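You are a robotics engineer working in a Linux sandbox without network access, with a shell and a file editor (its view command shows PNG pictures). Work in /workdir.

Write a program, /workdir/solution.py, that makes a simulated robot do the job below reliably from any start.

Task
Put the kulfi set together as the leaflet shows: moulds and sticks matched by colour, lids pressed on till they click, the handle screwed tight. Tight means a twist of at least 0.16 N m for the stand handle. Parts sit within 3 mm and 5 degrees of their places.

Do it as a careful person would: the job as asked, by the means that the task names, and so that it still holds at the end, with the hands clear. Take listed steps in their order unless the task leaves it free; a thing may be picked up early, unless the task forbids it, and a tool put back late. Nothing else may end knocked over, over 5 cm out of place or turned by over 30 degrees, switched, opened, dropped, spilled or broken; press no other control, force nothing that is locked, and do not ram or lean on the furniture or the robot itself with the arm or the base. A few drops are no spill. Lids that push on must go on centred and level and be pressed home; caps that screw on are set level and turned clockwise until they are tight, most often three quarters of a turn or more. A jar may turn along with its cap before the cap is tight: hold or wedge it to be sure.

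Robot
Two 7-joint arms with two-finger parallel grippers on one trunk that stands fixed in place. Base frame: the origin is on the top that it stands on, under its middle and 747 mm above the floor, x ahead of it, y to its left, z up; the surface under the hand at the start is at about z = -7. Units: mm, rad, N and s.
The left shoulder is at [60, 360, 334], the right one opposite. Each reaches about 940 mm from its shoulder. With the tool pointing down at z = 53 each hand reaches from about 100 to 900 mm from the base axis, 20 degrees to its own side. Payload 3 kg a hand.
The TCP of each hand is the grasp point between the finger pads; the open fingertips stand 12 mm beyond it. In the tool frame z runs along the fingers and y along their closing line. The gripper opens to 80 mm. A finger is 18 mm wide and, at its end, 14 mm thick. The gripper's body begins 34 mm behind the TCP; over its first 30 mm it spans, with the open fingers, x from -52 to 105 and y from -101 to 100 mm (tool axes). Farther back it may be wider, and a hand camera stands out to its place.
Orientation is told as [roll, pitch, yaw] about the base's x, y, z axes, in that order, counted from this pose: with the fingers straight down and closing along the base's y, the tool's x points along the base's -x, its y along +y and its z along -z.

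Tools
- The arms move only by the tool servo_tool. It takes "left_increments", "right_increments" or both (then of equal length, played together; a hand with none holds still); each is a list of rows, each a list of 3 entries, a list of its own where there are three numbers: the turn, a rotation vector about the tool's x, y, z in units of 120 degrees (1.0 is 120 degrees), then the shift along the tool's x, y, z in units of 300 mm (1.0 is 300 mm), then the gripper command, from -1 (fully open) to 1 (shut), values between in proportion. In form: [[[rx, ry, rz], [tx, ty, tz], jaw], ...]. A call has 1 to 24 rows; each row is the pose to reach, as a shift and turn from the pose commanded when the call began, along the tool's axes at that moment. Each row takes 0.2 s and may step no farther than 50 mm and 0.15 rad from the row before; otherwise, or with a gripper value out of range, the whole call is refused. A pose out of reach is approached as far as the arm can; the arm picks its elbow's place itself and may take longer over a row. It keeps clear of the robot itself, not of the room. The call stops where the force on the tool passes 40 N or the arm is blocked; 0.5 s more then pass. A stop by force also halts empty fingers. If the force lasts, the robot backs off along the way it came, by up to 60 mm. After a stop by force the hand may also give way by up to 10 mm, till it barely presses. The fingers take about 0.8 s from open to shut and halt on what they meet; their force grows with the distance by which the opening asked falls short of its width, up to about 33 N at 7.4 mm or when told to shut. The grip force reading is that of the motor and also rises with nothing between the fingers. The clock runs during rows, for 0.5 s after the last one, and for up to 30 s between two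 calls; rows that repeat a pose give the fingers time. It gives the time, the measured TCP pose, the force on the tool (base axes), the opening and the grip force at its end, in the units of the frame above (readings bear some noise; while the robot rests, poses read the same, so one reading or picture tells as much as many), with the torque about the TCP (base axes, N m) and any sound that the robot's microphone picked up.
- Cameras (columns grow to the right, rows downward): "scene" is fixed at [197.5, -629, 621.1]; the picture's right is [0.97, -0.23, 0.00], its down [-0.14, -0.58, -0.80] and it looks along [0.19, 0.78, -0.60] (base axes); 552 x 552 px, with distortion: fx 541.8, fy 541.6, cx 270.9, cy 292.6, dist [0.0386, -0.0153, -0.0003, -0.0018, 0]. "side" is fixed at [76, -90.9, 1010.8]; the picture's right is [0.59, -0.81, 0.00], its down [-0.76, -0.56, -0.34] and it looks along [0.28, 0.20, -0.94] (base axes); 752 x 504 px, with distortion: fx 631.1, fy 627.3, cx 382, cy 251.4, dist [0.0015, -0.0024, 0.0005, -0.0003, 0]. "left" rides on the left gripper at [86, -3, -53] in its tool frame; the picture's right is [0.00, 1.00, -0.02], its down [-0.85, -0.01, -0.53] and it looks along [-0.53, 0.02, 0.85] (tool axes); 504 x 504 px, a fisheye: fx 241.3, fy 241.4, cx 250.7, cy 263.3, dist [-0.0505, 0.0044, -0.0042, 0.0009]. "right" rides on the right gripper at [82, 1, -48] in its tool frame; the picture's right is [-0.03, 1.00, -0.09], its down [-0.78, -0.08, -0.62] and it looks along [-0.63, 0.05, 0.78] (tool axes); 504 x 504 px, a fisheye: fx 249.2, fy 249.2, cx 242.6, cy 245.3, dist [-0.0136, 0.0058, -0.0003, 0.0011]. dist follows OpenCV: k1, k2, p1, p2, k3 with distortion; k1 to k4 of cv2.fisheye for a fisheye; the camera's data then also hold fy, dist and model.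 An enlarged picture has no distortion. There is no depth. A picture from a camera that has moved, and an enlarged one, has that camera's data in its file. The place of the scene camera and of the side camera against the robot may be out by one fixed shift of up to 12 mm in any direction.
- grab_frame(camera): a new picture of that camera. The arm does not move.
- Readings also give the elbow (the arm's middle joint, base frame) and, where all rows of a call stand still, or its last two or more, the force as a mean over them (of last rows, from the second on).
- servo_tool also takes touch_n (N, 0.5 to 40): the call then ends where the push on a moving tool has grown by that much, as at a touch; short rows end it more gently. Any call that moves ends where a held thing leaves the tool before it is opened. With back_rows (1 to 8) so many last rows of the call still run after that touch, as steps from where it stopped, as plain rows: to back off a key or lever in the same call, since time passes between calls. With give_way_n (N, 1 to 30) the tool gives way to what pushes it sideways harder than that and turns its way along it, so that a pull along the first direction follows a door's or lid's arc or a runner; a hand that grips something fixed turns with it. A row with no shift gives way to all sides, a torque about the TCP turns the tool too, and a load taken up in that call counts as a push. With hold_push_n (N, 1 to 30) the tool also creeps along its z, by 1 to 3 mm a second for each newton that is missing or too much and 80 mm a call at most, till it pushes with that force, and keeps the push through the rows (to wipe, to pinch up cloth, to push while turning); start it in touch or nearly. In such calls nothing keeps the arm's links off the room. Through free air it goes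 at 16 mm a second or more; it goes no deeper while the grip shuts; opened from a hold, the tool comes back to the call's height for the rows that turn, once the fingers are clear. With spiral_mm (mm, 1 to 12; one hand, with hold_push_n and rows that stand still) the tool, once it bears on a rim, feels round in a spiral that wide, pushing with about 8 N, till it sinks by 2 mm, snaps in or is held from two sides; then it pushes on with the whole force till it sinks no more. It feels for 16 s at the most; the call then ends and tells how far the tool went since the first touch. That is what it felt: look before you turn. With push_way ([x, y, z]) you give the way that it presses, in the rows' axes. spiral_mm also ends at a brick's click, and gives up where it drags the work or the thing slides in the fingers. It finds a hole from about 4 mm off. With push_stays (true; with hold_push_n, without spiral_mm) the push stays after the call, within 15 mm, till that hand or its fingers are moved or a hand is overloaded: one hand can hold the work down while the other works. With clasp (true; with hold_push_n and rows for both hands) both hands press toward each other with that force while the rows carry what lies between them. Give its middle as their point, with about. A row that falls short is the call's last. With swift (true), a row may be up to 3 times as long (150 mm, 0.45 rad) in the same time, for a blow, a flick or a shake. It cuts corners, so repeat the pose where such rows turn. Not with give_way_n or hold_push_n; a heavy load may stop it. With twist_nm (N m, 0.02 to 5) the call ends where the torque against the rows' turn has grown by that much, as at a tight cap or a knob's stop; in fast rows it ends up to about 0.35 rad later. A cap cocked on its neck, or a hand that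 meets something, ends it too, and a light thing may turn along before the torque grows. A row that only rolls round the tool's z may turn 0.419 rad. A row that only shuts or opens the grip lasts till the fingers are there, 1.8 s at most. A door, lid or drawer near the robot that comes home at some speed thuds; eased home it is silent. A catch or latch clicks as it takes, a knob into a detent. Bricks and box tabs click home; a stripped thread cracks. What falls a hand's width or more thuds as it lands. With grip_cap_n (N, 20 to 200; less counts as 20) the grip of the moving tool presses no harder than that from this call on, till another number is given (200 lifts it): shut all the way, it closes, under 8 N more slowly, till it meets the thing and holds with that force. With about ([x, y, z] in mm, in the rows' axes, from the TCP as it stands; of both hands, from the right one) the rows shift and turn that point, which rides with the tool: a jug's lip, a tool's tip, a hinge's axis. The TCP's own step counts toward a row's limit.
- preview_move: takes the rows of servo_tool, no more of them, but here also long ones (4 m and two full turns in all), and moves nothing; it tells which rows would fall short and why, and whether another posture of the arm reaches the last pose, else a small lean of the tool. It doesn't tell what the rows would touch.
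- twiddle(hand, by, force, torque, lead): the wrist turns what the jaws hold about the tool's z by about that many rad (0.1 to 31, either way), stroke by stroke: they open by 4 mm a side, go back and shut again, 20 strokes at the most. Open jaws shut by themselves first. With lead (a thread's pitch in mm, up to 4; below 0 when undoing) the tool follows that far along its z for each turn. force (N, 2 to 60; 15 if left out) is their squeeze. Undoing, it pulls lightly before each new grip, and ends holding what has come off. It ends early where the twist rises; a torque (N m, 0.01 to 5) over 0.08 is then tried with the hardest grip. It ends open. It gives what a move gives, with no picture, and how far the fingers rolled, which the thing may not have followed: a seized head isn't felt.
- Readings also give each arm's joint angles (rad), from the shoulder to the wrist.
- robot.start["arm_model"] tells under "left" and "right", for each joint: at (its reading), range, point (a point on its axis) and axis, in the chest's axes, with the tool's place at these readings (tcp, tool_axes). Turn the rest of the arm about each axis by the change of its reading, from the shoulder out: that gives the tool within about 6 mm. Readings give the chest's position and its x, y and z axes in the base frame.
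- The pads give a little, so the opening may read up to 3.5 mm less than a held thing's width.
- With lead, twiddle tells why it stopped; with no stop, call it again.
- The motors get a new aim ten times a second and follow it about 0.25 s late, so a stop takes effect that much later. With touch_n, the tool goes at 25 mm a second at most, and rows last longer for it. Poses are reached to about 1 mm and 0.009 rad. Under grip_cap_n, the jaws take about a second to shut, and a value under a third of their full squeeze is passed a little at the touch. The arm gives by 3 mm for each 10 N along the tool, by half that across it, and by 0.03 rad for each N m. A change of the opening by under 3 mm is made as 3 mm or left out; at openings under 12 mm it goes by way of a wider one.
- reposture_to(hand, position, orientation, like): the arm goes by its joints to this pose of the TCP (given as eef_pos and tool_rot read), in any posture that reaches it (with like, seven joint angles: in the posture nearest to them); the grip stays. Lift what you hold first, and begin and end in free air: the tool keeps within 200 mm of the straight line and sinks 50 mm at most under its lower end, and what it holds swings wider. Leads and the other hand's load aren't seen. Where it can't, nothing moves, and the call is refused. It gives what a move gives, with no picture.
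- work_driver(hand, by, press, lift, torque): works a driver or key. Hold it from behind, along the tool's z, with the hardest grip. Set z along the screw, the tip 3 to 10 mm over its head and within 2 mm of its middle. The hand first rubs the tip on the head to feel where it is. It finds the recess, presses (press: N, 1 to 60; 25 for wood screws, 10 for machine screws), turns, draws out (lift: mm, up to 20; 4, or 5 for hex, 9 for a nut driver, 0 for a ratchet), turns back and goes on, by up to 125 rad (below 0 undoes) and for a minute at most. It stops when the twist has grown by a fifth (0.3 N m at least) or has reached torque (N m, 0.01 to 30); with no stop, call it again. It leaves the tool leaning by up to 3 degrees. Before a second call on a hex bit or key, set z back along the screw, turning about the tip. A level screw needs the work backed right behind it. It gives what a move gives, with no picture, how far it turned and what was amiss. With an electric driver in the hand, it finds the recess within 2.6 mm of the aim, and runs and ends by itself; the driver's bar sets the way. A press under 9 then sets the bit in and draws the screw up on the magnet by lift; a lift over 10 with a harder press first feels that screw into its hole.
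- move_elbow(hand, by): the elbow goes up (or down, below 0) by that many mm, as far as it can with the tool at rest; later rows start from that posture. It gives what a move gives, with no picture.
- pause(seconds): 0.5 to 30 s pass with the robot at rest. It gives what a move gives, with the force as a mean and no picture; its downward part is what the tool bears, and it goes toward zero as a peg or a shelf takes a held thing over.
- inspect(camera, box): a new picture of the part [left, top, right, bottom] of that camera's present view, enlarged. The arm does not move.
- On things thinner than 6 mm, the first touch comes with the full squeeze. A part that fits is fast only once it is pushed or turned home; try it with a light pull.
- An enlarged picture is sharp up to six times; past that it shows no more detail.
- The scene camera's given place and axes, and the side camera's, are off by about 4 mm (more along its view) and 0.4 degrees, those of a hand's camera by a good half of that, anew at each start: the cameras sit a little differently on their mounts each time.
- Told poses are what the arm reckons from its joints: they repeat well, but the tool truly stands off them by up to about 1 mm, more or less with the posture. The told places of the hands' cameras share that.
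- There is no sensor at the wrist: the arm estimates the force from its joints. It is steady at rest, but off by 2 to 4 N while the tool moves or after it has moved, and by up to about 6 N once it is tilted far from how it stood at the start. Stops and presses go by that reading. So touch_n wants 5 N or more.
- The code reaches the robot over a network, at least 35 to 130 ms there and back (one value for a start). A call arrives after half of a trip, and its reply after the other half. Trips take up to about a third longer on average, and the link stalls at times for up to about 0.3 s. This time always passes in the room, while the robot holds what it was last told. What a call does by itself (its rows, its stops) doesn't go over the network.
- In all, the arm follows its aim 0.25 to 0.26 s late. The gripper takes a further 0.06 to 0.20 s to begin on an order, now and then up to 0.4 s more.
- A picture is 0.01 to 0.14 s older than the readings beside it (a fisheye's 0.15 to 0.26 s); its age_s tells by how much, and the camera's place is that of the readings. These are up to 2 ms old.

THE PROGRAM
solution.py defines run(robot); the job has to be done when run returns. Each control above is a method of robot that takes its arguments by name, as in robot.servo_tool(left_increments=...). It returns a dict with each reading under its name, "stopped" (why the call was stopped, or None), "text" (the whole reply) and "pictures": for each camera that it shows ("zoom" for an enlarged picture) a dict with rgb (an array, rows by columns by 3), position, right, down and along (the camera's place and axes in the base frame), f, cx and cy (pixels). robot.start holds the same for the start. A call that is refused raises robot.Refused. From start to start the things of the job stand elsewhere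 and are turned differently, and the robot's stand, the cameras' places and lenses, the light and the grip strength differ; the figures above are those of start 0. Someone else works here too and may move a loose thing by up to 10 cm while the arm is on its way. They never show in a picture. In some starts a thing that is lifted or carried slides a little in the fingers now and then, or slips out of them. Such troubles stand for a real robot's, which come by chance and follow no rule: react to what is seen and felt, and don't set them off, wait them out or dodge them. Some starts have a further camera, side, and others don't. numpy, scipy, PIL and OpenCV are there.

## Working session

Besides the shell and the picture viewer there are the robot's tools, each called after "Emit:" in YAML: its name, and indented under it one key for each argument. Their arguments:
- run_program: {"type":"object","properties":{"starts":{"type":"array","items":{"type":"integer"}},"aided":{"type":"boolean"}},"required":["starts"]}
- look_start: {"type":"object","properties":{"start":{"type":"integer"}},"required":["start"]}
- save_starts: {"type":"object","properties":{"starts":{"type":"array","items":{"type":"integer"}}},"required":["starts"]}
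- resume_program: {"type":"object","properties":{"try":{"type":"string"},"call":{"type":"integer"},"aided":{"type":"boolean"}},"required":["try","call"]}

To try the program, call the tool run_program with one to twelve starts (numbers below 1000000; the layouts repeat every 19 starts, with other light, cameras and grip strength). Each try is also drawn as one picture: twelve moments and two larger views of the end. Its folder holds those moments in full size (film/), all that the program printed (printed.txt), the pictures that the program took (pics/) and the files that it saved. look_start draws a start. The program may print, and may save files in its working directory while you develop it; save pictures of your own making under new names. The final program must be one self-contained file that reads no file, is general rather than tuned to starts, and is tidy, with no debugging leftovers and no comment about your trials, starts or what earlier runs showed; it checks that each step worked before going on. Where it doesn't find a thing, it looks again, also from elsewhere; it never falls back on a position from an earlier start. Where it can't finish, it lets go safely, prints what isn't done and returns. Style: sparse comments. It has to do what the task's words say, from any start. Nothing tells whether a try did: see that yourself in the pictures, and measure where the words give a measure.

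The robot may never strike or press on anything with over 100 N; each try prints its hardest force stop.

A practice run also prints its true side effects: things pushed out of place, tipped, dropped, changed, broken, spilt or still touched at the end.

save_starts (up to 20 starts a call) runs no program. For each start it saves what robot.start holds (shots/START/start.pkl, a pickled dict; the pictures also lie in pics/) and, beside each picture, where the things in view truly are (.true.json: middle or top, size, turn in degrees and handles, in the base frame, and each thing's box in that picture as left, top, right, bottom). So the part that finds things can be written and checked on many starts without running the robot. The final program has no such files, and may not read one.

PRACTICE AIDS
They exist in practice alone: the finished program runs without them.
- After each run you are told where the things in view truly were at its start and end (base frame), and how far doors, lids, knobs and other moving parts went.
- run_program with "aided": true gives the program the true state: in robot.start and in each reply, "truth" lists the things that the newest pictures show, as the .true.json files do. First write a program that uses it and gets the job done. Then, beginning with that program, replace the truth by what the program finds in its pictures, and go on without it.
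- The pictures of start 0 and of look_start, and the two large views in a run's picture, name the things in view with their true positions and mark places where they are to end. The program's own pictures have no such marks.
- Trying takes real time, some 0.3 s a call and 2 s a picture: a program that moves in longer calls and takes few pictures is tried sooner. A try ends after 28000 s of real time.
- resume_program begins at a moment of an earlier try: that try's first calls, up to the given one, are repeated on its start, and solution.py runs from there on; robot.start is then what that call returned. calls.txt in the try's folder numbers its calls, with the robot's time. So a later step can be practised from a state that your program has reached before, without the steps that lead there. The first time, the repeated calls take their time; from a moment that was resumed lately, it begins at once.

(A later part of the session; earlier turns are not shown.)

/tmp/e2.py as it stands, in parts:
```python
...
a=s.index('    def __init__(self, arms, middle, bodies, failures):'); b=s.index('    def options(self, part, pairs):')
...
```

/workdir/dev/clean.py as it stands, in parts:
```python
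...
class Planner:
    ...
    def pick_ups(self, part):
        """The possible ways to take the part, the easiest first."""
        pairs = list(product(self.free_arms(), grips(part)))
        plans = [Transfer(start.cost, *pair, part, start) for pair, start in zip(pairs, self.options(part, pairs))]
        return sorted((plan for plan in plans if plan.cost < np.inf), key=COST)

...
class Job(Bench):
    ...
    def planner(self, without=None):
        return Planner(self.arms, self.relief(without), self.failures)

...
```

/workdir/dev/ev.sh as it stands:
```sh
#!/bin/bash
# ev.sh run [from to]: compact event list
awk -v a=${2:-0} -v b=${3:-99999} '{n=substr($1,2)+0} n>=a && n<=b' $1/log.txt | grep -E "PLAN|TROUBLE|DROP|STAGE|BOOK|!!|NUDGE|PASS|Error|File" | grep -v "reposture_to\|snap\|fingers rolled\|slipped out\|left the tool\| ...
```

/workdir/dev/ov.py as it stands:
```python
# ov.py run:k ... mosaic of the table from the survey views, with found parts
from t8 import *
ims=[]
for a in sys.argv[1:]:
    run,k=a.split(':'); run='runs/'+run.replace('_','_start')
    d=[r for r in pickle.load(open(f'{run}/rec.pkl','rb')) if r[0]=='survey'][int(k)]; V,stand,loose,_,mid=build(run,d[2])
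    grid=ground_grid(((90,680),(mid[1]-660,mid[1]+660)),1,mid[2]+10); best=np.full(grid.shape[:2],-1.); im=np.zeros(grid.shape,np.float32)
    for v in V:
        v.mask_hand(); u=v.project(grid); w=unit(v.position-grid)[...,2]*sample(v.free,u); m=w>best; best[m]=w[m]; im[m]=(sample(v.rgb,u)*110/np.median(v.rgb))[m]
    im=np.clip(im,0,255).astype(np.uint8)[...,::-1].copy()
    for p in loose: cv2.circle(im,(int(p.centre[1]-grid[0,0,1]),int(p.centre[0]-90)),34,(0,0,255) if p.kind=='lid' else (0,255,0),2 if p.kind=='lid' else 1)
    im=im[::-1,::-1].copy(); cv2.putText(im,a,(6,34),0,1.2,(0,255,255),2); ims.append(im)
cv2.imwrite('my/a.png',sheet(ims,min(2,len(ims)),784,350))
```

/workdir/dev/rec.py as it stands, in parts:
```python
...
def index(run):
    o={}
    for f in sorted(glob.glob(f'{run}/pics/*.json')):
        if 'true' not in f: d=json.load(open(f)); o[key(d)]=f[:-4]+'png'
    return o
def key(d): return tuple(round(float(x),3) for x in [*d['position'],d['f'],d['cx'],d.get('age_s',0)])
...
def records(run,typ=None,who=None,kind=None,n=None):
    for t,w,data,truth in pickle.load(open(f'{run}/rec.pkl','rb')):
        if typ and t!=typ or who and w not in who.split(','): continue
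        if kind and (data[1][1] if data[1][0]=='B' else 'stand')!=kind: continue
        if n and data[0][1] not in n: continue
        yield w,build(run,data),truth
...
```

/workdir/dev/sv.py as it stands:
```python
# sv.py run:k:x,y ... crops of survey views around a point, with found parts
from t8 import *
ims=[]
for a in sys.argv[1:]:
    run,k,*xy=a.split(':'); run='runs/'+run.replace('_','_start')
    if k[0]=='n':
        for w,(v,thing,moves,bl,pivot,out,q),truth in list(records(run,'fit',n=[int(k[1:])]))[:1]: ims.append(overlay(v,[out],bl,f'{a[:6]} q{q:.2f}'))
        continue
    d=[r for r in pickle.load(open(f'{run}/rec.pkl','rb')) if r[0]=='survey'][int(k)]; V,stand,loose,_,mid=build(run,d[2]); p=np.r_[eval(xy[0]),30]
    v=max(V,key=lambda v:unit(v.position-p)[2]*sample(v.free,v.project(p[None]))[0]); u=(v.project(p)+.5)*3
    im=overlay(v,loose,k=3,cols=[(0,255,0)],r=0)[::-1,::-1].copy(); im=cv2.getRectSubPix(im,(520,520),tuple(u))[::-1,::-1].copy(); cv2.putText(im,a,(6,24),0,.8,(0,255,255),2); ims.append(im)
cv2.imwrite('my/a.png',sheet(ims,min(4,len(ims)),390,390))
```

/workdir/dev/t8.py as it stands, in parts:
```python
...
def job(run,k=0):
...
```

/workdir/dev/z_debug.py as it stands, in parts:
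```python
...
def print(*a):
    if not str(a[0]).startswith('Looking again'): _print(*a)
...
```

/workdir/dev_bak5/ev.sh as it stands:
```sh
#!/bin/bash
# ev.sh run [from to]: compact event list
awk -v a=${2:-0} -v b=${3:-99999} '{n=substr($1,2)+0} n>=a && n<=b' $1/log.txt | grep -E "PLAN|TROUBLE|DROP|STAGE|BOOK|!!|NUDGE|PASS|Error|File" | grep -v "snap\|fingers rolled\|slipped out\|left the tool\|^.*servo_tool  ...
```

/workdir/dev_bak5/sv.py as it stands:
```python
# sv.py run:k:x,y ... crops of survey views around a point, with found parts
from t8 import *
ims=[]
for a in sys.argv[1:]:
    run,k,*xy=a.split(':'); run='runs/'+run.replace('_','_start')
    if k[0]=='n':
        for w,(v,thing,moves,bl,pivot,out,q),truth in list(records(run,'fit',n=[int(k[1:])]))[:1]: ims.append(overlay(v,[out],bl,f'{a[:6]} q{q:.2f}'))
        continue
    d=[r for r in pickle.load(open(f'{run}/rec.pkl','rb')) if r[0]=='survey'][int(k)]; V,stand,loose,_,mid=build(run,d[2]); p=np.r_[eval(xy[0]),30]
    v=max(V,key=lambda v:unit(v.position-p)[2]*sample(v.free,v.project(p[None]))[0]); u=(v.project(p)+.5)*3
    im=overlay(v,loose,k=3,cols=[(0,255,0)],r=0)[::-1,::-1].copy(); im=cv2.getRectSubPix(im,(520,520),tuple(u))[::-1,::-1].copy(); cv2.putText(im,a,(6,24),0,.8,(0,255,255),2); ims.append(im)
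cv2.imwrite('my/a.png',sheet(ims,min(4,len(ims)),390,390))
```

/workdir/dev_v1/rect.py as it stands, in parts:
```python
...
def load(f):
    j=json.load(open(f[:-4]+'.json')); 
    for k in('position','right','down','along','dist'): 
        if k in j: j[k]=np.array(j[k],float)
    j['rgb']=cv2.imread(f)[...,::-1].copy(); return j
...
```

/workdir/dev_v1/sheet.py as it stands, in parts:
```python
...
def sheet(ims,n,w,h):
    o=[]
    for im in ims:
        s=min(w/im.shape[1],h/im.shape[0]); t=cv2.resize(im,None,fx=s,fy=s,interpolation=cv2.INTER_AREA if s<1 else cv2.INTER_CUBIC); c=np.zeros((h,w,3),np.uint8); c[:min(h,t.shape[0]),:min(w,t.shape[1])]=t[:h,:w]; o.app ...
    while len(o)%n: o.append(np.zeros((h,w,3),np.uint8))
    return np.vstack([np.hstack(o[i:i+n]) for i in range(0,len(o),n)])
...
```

View /workdir/my/a.png

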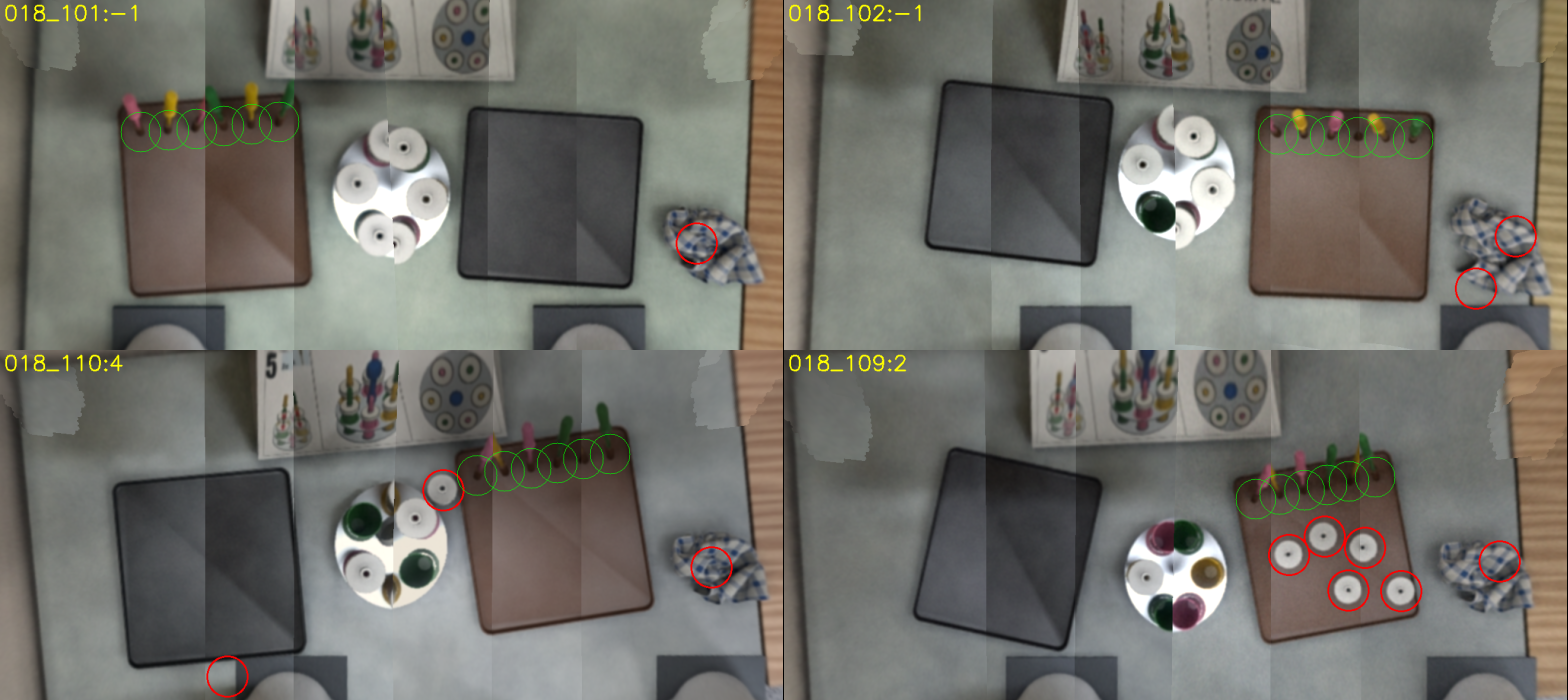

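```bash
cd /workdir && export OMP_NUM_THREADS=1
awk '{n=substr($1,2)+0} n>=135 && n<=180' runs/018_start103/log.txt | grep -v "refined\|SURVEY" | cut -c1-150; for s in 100 104 105; do echo "== $s"; W=90 dev/ev.sh runs/018_start$s | grep -v "home$\|lean0 cost[0-2]" | sed -n '/DROP\|TROUBLE/,$p' | awk '/no stick can|no further/{c++} c<2' | head -36; done; cat > /tmp/w.py <<'EOF'
import sys; sys.path.insert(0,'/workdir/dev')
from why import *
J=job('runs/018_start103',1); q=[p for p in J.loose if p.kind=='handle'][0]
P=J.planner(); print([(p.arm.side[0],round(np.degrees(p.grip.lean)),round(p.grip.width),round(p.cost)) for p in P.pick_ups(q)])
EOF
python /tmp/w.py; python dev/sv.py 018_103:1:470,430 018_110:4:440,105
```

```text
[137 185s]   fit locate blue handle q0.76 d[-0.1 -0.1 -0.1] tilt0.1/0.2 err[ 0.1 -0.5 -0.3] tt0
[139 188s]   feel 8 free left over [-0.4 -0.2  0.1] F [-0.5  2.2  3.8]
[140 190s]   width 35.2 q [-0.26, 0.12, 0.2, 2.74, -0.07, 0.29, 0.0]
[141 192s]   !! servo_tool stopped in row 6 (left hand): the held thing left the tool []
[141 192s] TROUBLE the blue handle slipped out of the fingers
== 100
190 TROUBLE the yellow-mould is not where it was
231 PLAN green-mould [331 399 3] left lean24 cost0.9/0.4
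263 PLAN yellow-mould [267 329 3] left lean36 cost1.7/1.0
297 PLAN yellow-mould [197 494 3] left lean36 cost1.8/1.1
330 PLAN pink-mould [224 286 3] right lean-12 cost1.5/0.4
370 PLAN green-mould [287 469 3] left lean36 cost5.8/0.6
389 DROP green-mould [290 471 255]
462 BOOK green-mould loose [ 24 223 10] tilt84
462 PLAN green-mould [356 406 16] az0.09 right lean-49 cost8.9/2.1
513 TROUBLE the green-mould does not go in
624 STAGE green-mould [400 328 1]
633 PLAN pink-mould [233 394 3] right lean-48 cost7.7/1.4
649 DROP pink-mould [237 393 253]
686 PLAN green-mould [400 326 3] left lean0 cost7.4/0.1
721 PLAN pink-mould [284 349 3] left lean24 cost9.9/1.4
897 DROP white-lid [ 360 -161 63]
959 DROP white-lid [ 362 -161 200]
1075 PLAN white-lid [ 244 -226 3] left lean-12 cost7.2/0.3
1098 DROP white-lid [ 247 -224 146]
1164 BOOK white-lid loose [ -40 -174 -76] tilt0 
1218 DROP yellow-stick [435 -86 140]
1440 PLAN yellow-stick [ 433 -211 3] left lean-12 cost1.3/0.3
1461 DROP yellow-stick [ 434 -210 275]
1462  ['heard: thud, thud']
1523 BOOK yellow-stick loose [ 55 -18 7] tilt104
1523 TROUBLE no stick can be reached
1580 BOOK yellow-stick loose [ 51 -21 -15 ] tilt92
1637 BOOK yellow-stick loose [ 51 -21 -12] tilt91
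1927 BOOK yellow-stick loose [ 51 -22 -12] tilt91
== 104
448 DROP green-mould [274 498 271 ]
510 BOOK green-mould loose [ 7 249 9] tilt84
510 PLAN green-mould [365 494 16 ] az0.11 left lean84 cost12.5/2.3
537 STAGE green-mould [256 78 2 ]
548 PLAN green-mould [256 78 -1] right lean0 cost4.6/0.0
607 DROP white-lid [243 -4 213 ]
655 TROUBLE the white-lid is not where it was
713 BOOK white-lid loose [ -56 -118 -75] tilt15
930 DROP white-lid [ 360 -189 68]
968 PLAN white-lid [ 358 -192 4 ] left lean0 cost3.8/0.2
1025 DROP pink-stick [441 6 292 ]
1120 DROP green-stick [ 450 -127 292]
1223 BOOK pink-stick loose [-15 -28 38] tilt118
1247 BOOK green-stick loose [ 112 -237 -9] tilt92
1262 DROP green-stick [ 454 -216 292]
1362 BOOK green-stick loose [ 113 -237 -9] tilt92
1434 PLAN yellow-stick [ 447 -171 4 ] left lean12 cost0.9/0.3
1476 PLAN green-stick [468 -60 14] az-0.04 right SHOVE[-12 74 0 ] cost19.4/1.4
1588 BOOK green-stick loose [ 106 -187 -10] tilt91
1588 PLAN green-stick [471 -70 13] az-0.03 right lean-91 cost13.1/6.3
1597 TROUBLE the hand met something above the green-stick
1695 BOOK green-stick loose [ 107 -188 -9] tilt92
1695 PLAN green-stick [472 -70 14] az-0.04 right lean-86 cost21.4/14.7
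1704 TROUBLE the hand met something above the green-stick
1802 BOOK green-stick loose [ 107 -188 -9] tilt92
1802 PLAN green-stick [466 -41 14] az-0.04 right SHOVE[-8 44 0 ] cost18.0/1.7
1911 BOOK green-stick loose [ 104 -174 -10] tilt91
1931 TROUBLE what looked like the green-stick is something else
2027 PLAN green-stick [468 -56 13] az-0.03 left lean110 cost11.5/4.4
2036 TROUBLE the hand met something above the green-stick
2133 BOOK green-stick loose [ 104 -170 -9] tilt92
2133 PLAN green-stick [469 -56 14] az-0.04 left lean110 cost16.5/9.4
2142 TROUBLE the hand met something above the green-stick
2239 BOOK green-stick loose [ 104 -171 -9] tilt92
2239 PLAN green-stick [468 -56 14] az-0.04 right lean-92 cost18.7/11.9
2253 TROUBLE the hand met something above the green-stick
== 105
260 DROP green-mould [241 595 280]
321 BOOK green-mould loose [ 66 161 10] tilt84
321 PLAN yellow-mould [296 447 -0] left lean24 cost1.0/0.5
360 PLAN green-mould [397 433 13] az0.10 left lean-84 cost14.1/0.7
394 TROUBLE a part had to be put aside for a new grip
452 BOOK green-mould loose [95 79 5] tilt84
452 PLAN green-mould [426 351 8] az0.10 left lean-84 cost12.2/0.2
476 STAGE green-mould [394 471 12]
482 TROUBLE the green-mould found no flat place
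527 STAGE green-mould [412 537 12]
536 PLAN green-mould [412 537 14] az0.09 left lean85 cost7.1/0.8
561 STAGE green-mould [292 43 -2]
572 PLAN green-mould [291 43 -0] right lean12 cost0.8/0.2
610 PLAN yellow-mould [217 423 -0] left lean48 cost4.6/1.2
653 PLAN green-mould [219 527 -0] left lean36 cost5.0/0.7
694 PLAN pink-mould [310 517 -0] left lean24 cost5.5/0.4
1090 DROP pink-stick [461 -43 303]
1220 DROP yellow-stick [ 464 -137 303]
1221  ['heard: thud, thud']
1321 BOOK yellow-stick loose [ 72 -261 -10] tilt92
1321 PLAN yellow-stick [446 -99 11 ] az-0.04 left lean92 cost1.7/0.1
1349 TROUBLE the stand is not where it was
1446 TROUBLE no further stick is to be seen
[]
```

View /workdir/my/a.png

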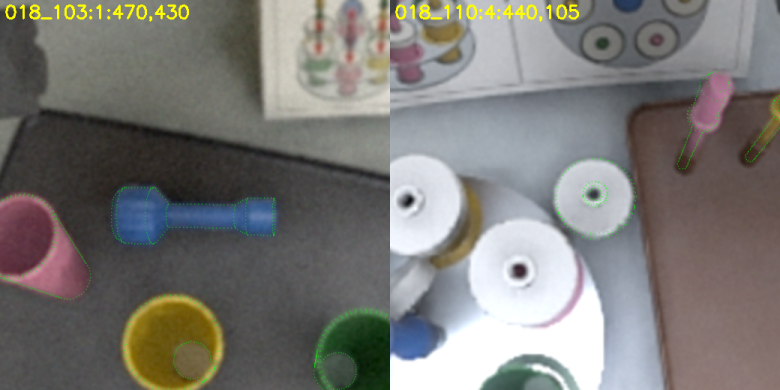

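```bash
cd /workdir && export OMP_NUM_THREADS=1 && grep -B2 "met something above" runs/018_start104/log.txt | grep -v "^--\|TROUBLE" | cut -c1-140 | head -10; cat > /tmp/w.py <<'EOF'
import sys; sys.path.insert(0,'/workdir/dev')
from rec import *
run='runs/018_start104'; ims=[]
F=sorted(glob.glob(run+'/pics/*.png'))
for t,w,data,truth in pickle.load(open(f'{run}/rec.pkl','rb')):
    if t=='fit' and data[0][1] in (1596,2035):
        f=index(run)[key(data[0][2])]; print(data[0][5][0],data[0][5][1].T.round(2).tolist())
        ims.append(cv2.imread(F[F.index(f)-1])[::-1,::-1].copy())
cv2.imwrite('my/a.png',sheet(ims,2,480,480))
EOF
python /tmp/w.py; grep SURVEY runs/018_start104/log.txt | sed -n '9p' | cut -c1-200
```

```text
[1595 2626s]   fit locate green stick q0.90 d[-0.1  0.5 -0.2] tilt0.1/91.5 err[-0.   0.9 -0.2] tt91
[1597 2633s]   feel 8 touch left over [0.3 0.6 4.5] F [1.  0.3 2.7]
[1702 2828s]   fit locate green stick q0.88 d[-0.3  0.3 -0.2] tilt0.0/92.2 err[-0.1  0.6  0.4] tt92
[1704 2835s]   feel 8 touch left over [-1.   0.5  3.3] F [ 0.7 -1.   2.2]
[2034 3413s]   fit locate green stick q0.87 d[ 0.1  0.1 -0. ] tilt0.1/91.6 err[-0.3 -0.6  0.8] tt92
[2036 3420s]   feel 8 touch left over [0.1 0.1 5.5] F [ 1.5 -1.4 -1.2]
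[2140 3610s]   fit locate green stick q0.85 d[-0.1  0.1 -0. ] tilt0.1/92.1 err[-0.1 -0.9  1.3] tt92
[2142 3617s]   feel 8 touch left over [-0.8  1.   3.6] F [ 0.1 -1.3  1.8]
[2251 3822s]   fit locate green stick q0.85 d[ 0.   1.3 -0.1] tilt0.1/92.0 err[-0.2  0.3  1.3] tt92
[2253 3830s]   feel 8 touch left over [0.5 0.2 4.5] F [0. 0. 3.]
[1342 2148s] SURVEY 14 views 4 of 6 cpu51 stand [360.9 183.    0. ] | ps445,-80 ys442,-35 ys447,-171 gs~467,-61Traceback (most recent call last):
  File "/tmp/w.py", line 9, in <module>
    cv2.imwrite('my/a.png',sheet(ims,2,480,480))
                           ~~~~~^^^^^^^^^^^^^^^
  File "/workdir/dev/sheet.py", line 7, in sheet
    return np.vstack([np.hstack(o[i:i+n]) for i in range(0,len(o),n)])
           ~~~~~~~~~^^^^^^^^^^^^^^^^^^^^^^^^^^^^^^^^^^^^^^^^^^^^^^^^^^
    return _nx.concatenate(arrs, 0, dtype=dtype, casting=casting)
           ~~~~~~~~~~~~~~~^^^^^^^^^^^^^^^^^^^^^^^^^^^^^^^^^^^^^^^
ValueError: need at least one array to concatenate
```

View /workdir/my/a.png

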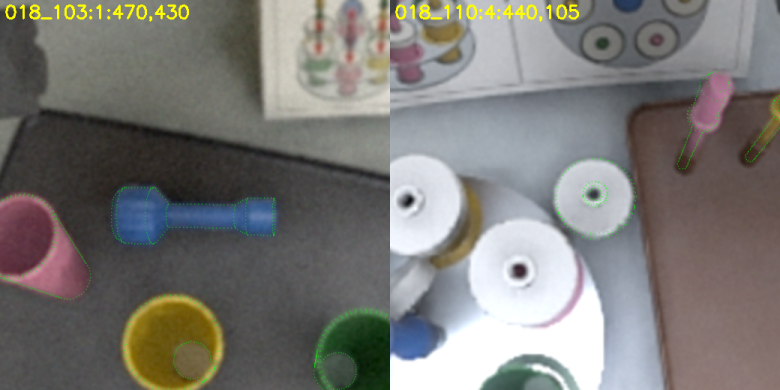

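```bash
cd /workdir && wc dev/*.py && cat dev/build.sh
```

```text
   256   1336  10492 dev/a_geom.py
   447   2957  24914 dev/b_vision.py
   217   1326  11895 dev/c_arm.py
  1753  10526  91078 dev/clean.py
   229   1721  13660 dev/d_plan.py
   604   3186  30117 dev/e_job.py
    12     40    588 dev/ed.py
    25     66   1249 dev/kin.py
    51    395   3090 dev/lib0.py
    44    191   2845 dev/mc.py
    12     57    984 dev/mcv.py
    24    104   1594 dev/mcw.py
    13     65    993 dev/ov.py
    44    188   2473 dev/rec.py
    25     81   1567 dev/rect.py
    37    187   2618 dev/shape.py
    17     51    846 dev/sheet.py
    30    126   1807 dev/st.py
    12     51    882 dev/sv.py
    31    106   1363 dev/t1.py
     7     31    471 dev/t10.py
    14     63    952 dev/t11.py
    11     33    639 dev/t12.py
    12     35    676 dev/t13.py
    10     32    545 dev/t2.py
    31     99   1681 dev/t3.py
    24     87   1636 dev/t4.py
    15     42    830 dev/t5.py
    12     27    673 dev/t6.py
    20     49   1246 dev/t7.py
    36    135   1996 dev/t8.py
    20     76   1129 dev/t9.py
    13     65    708 dev/tr.py
    29     94   1656 dev/why.py
   102    796   6810 dev/z_debug.py
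  4239  24424 226703 total
#!/bin/bash
# build.sh [dbg [most_troubles]]
cd /workdir
cat dev/a_geom.py dev/b_vision.py dev/c_arm.py dev/d_plan.py dev/e_job.py > dev/clean.py
cp dev/clean.py solution.py
if [ "$1" = dbg ]; then sed "s/_MOST$/${2:-4}/;s/_ODDS/$3/" dev/z_debug.py >> solution.py; fi
python -m pyflakes dev/clean.py 2>/dev/null; python -c "import ast;ast.parse(open('solution.py').read())" && wc -l dev/clean.py
```

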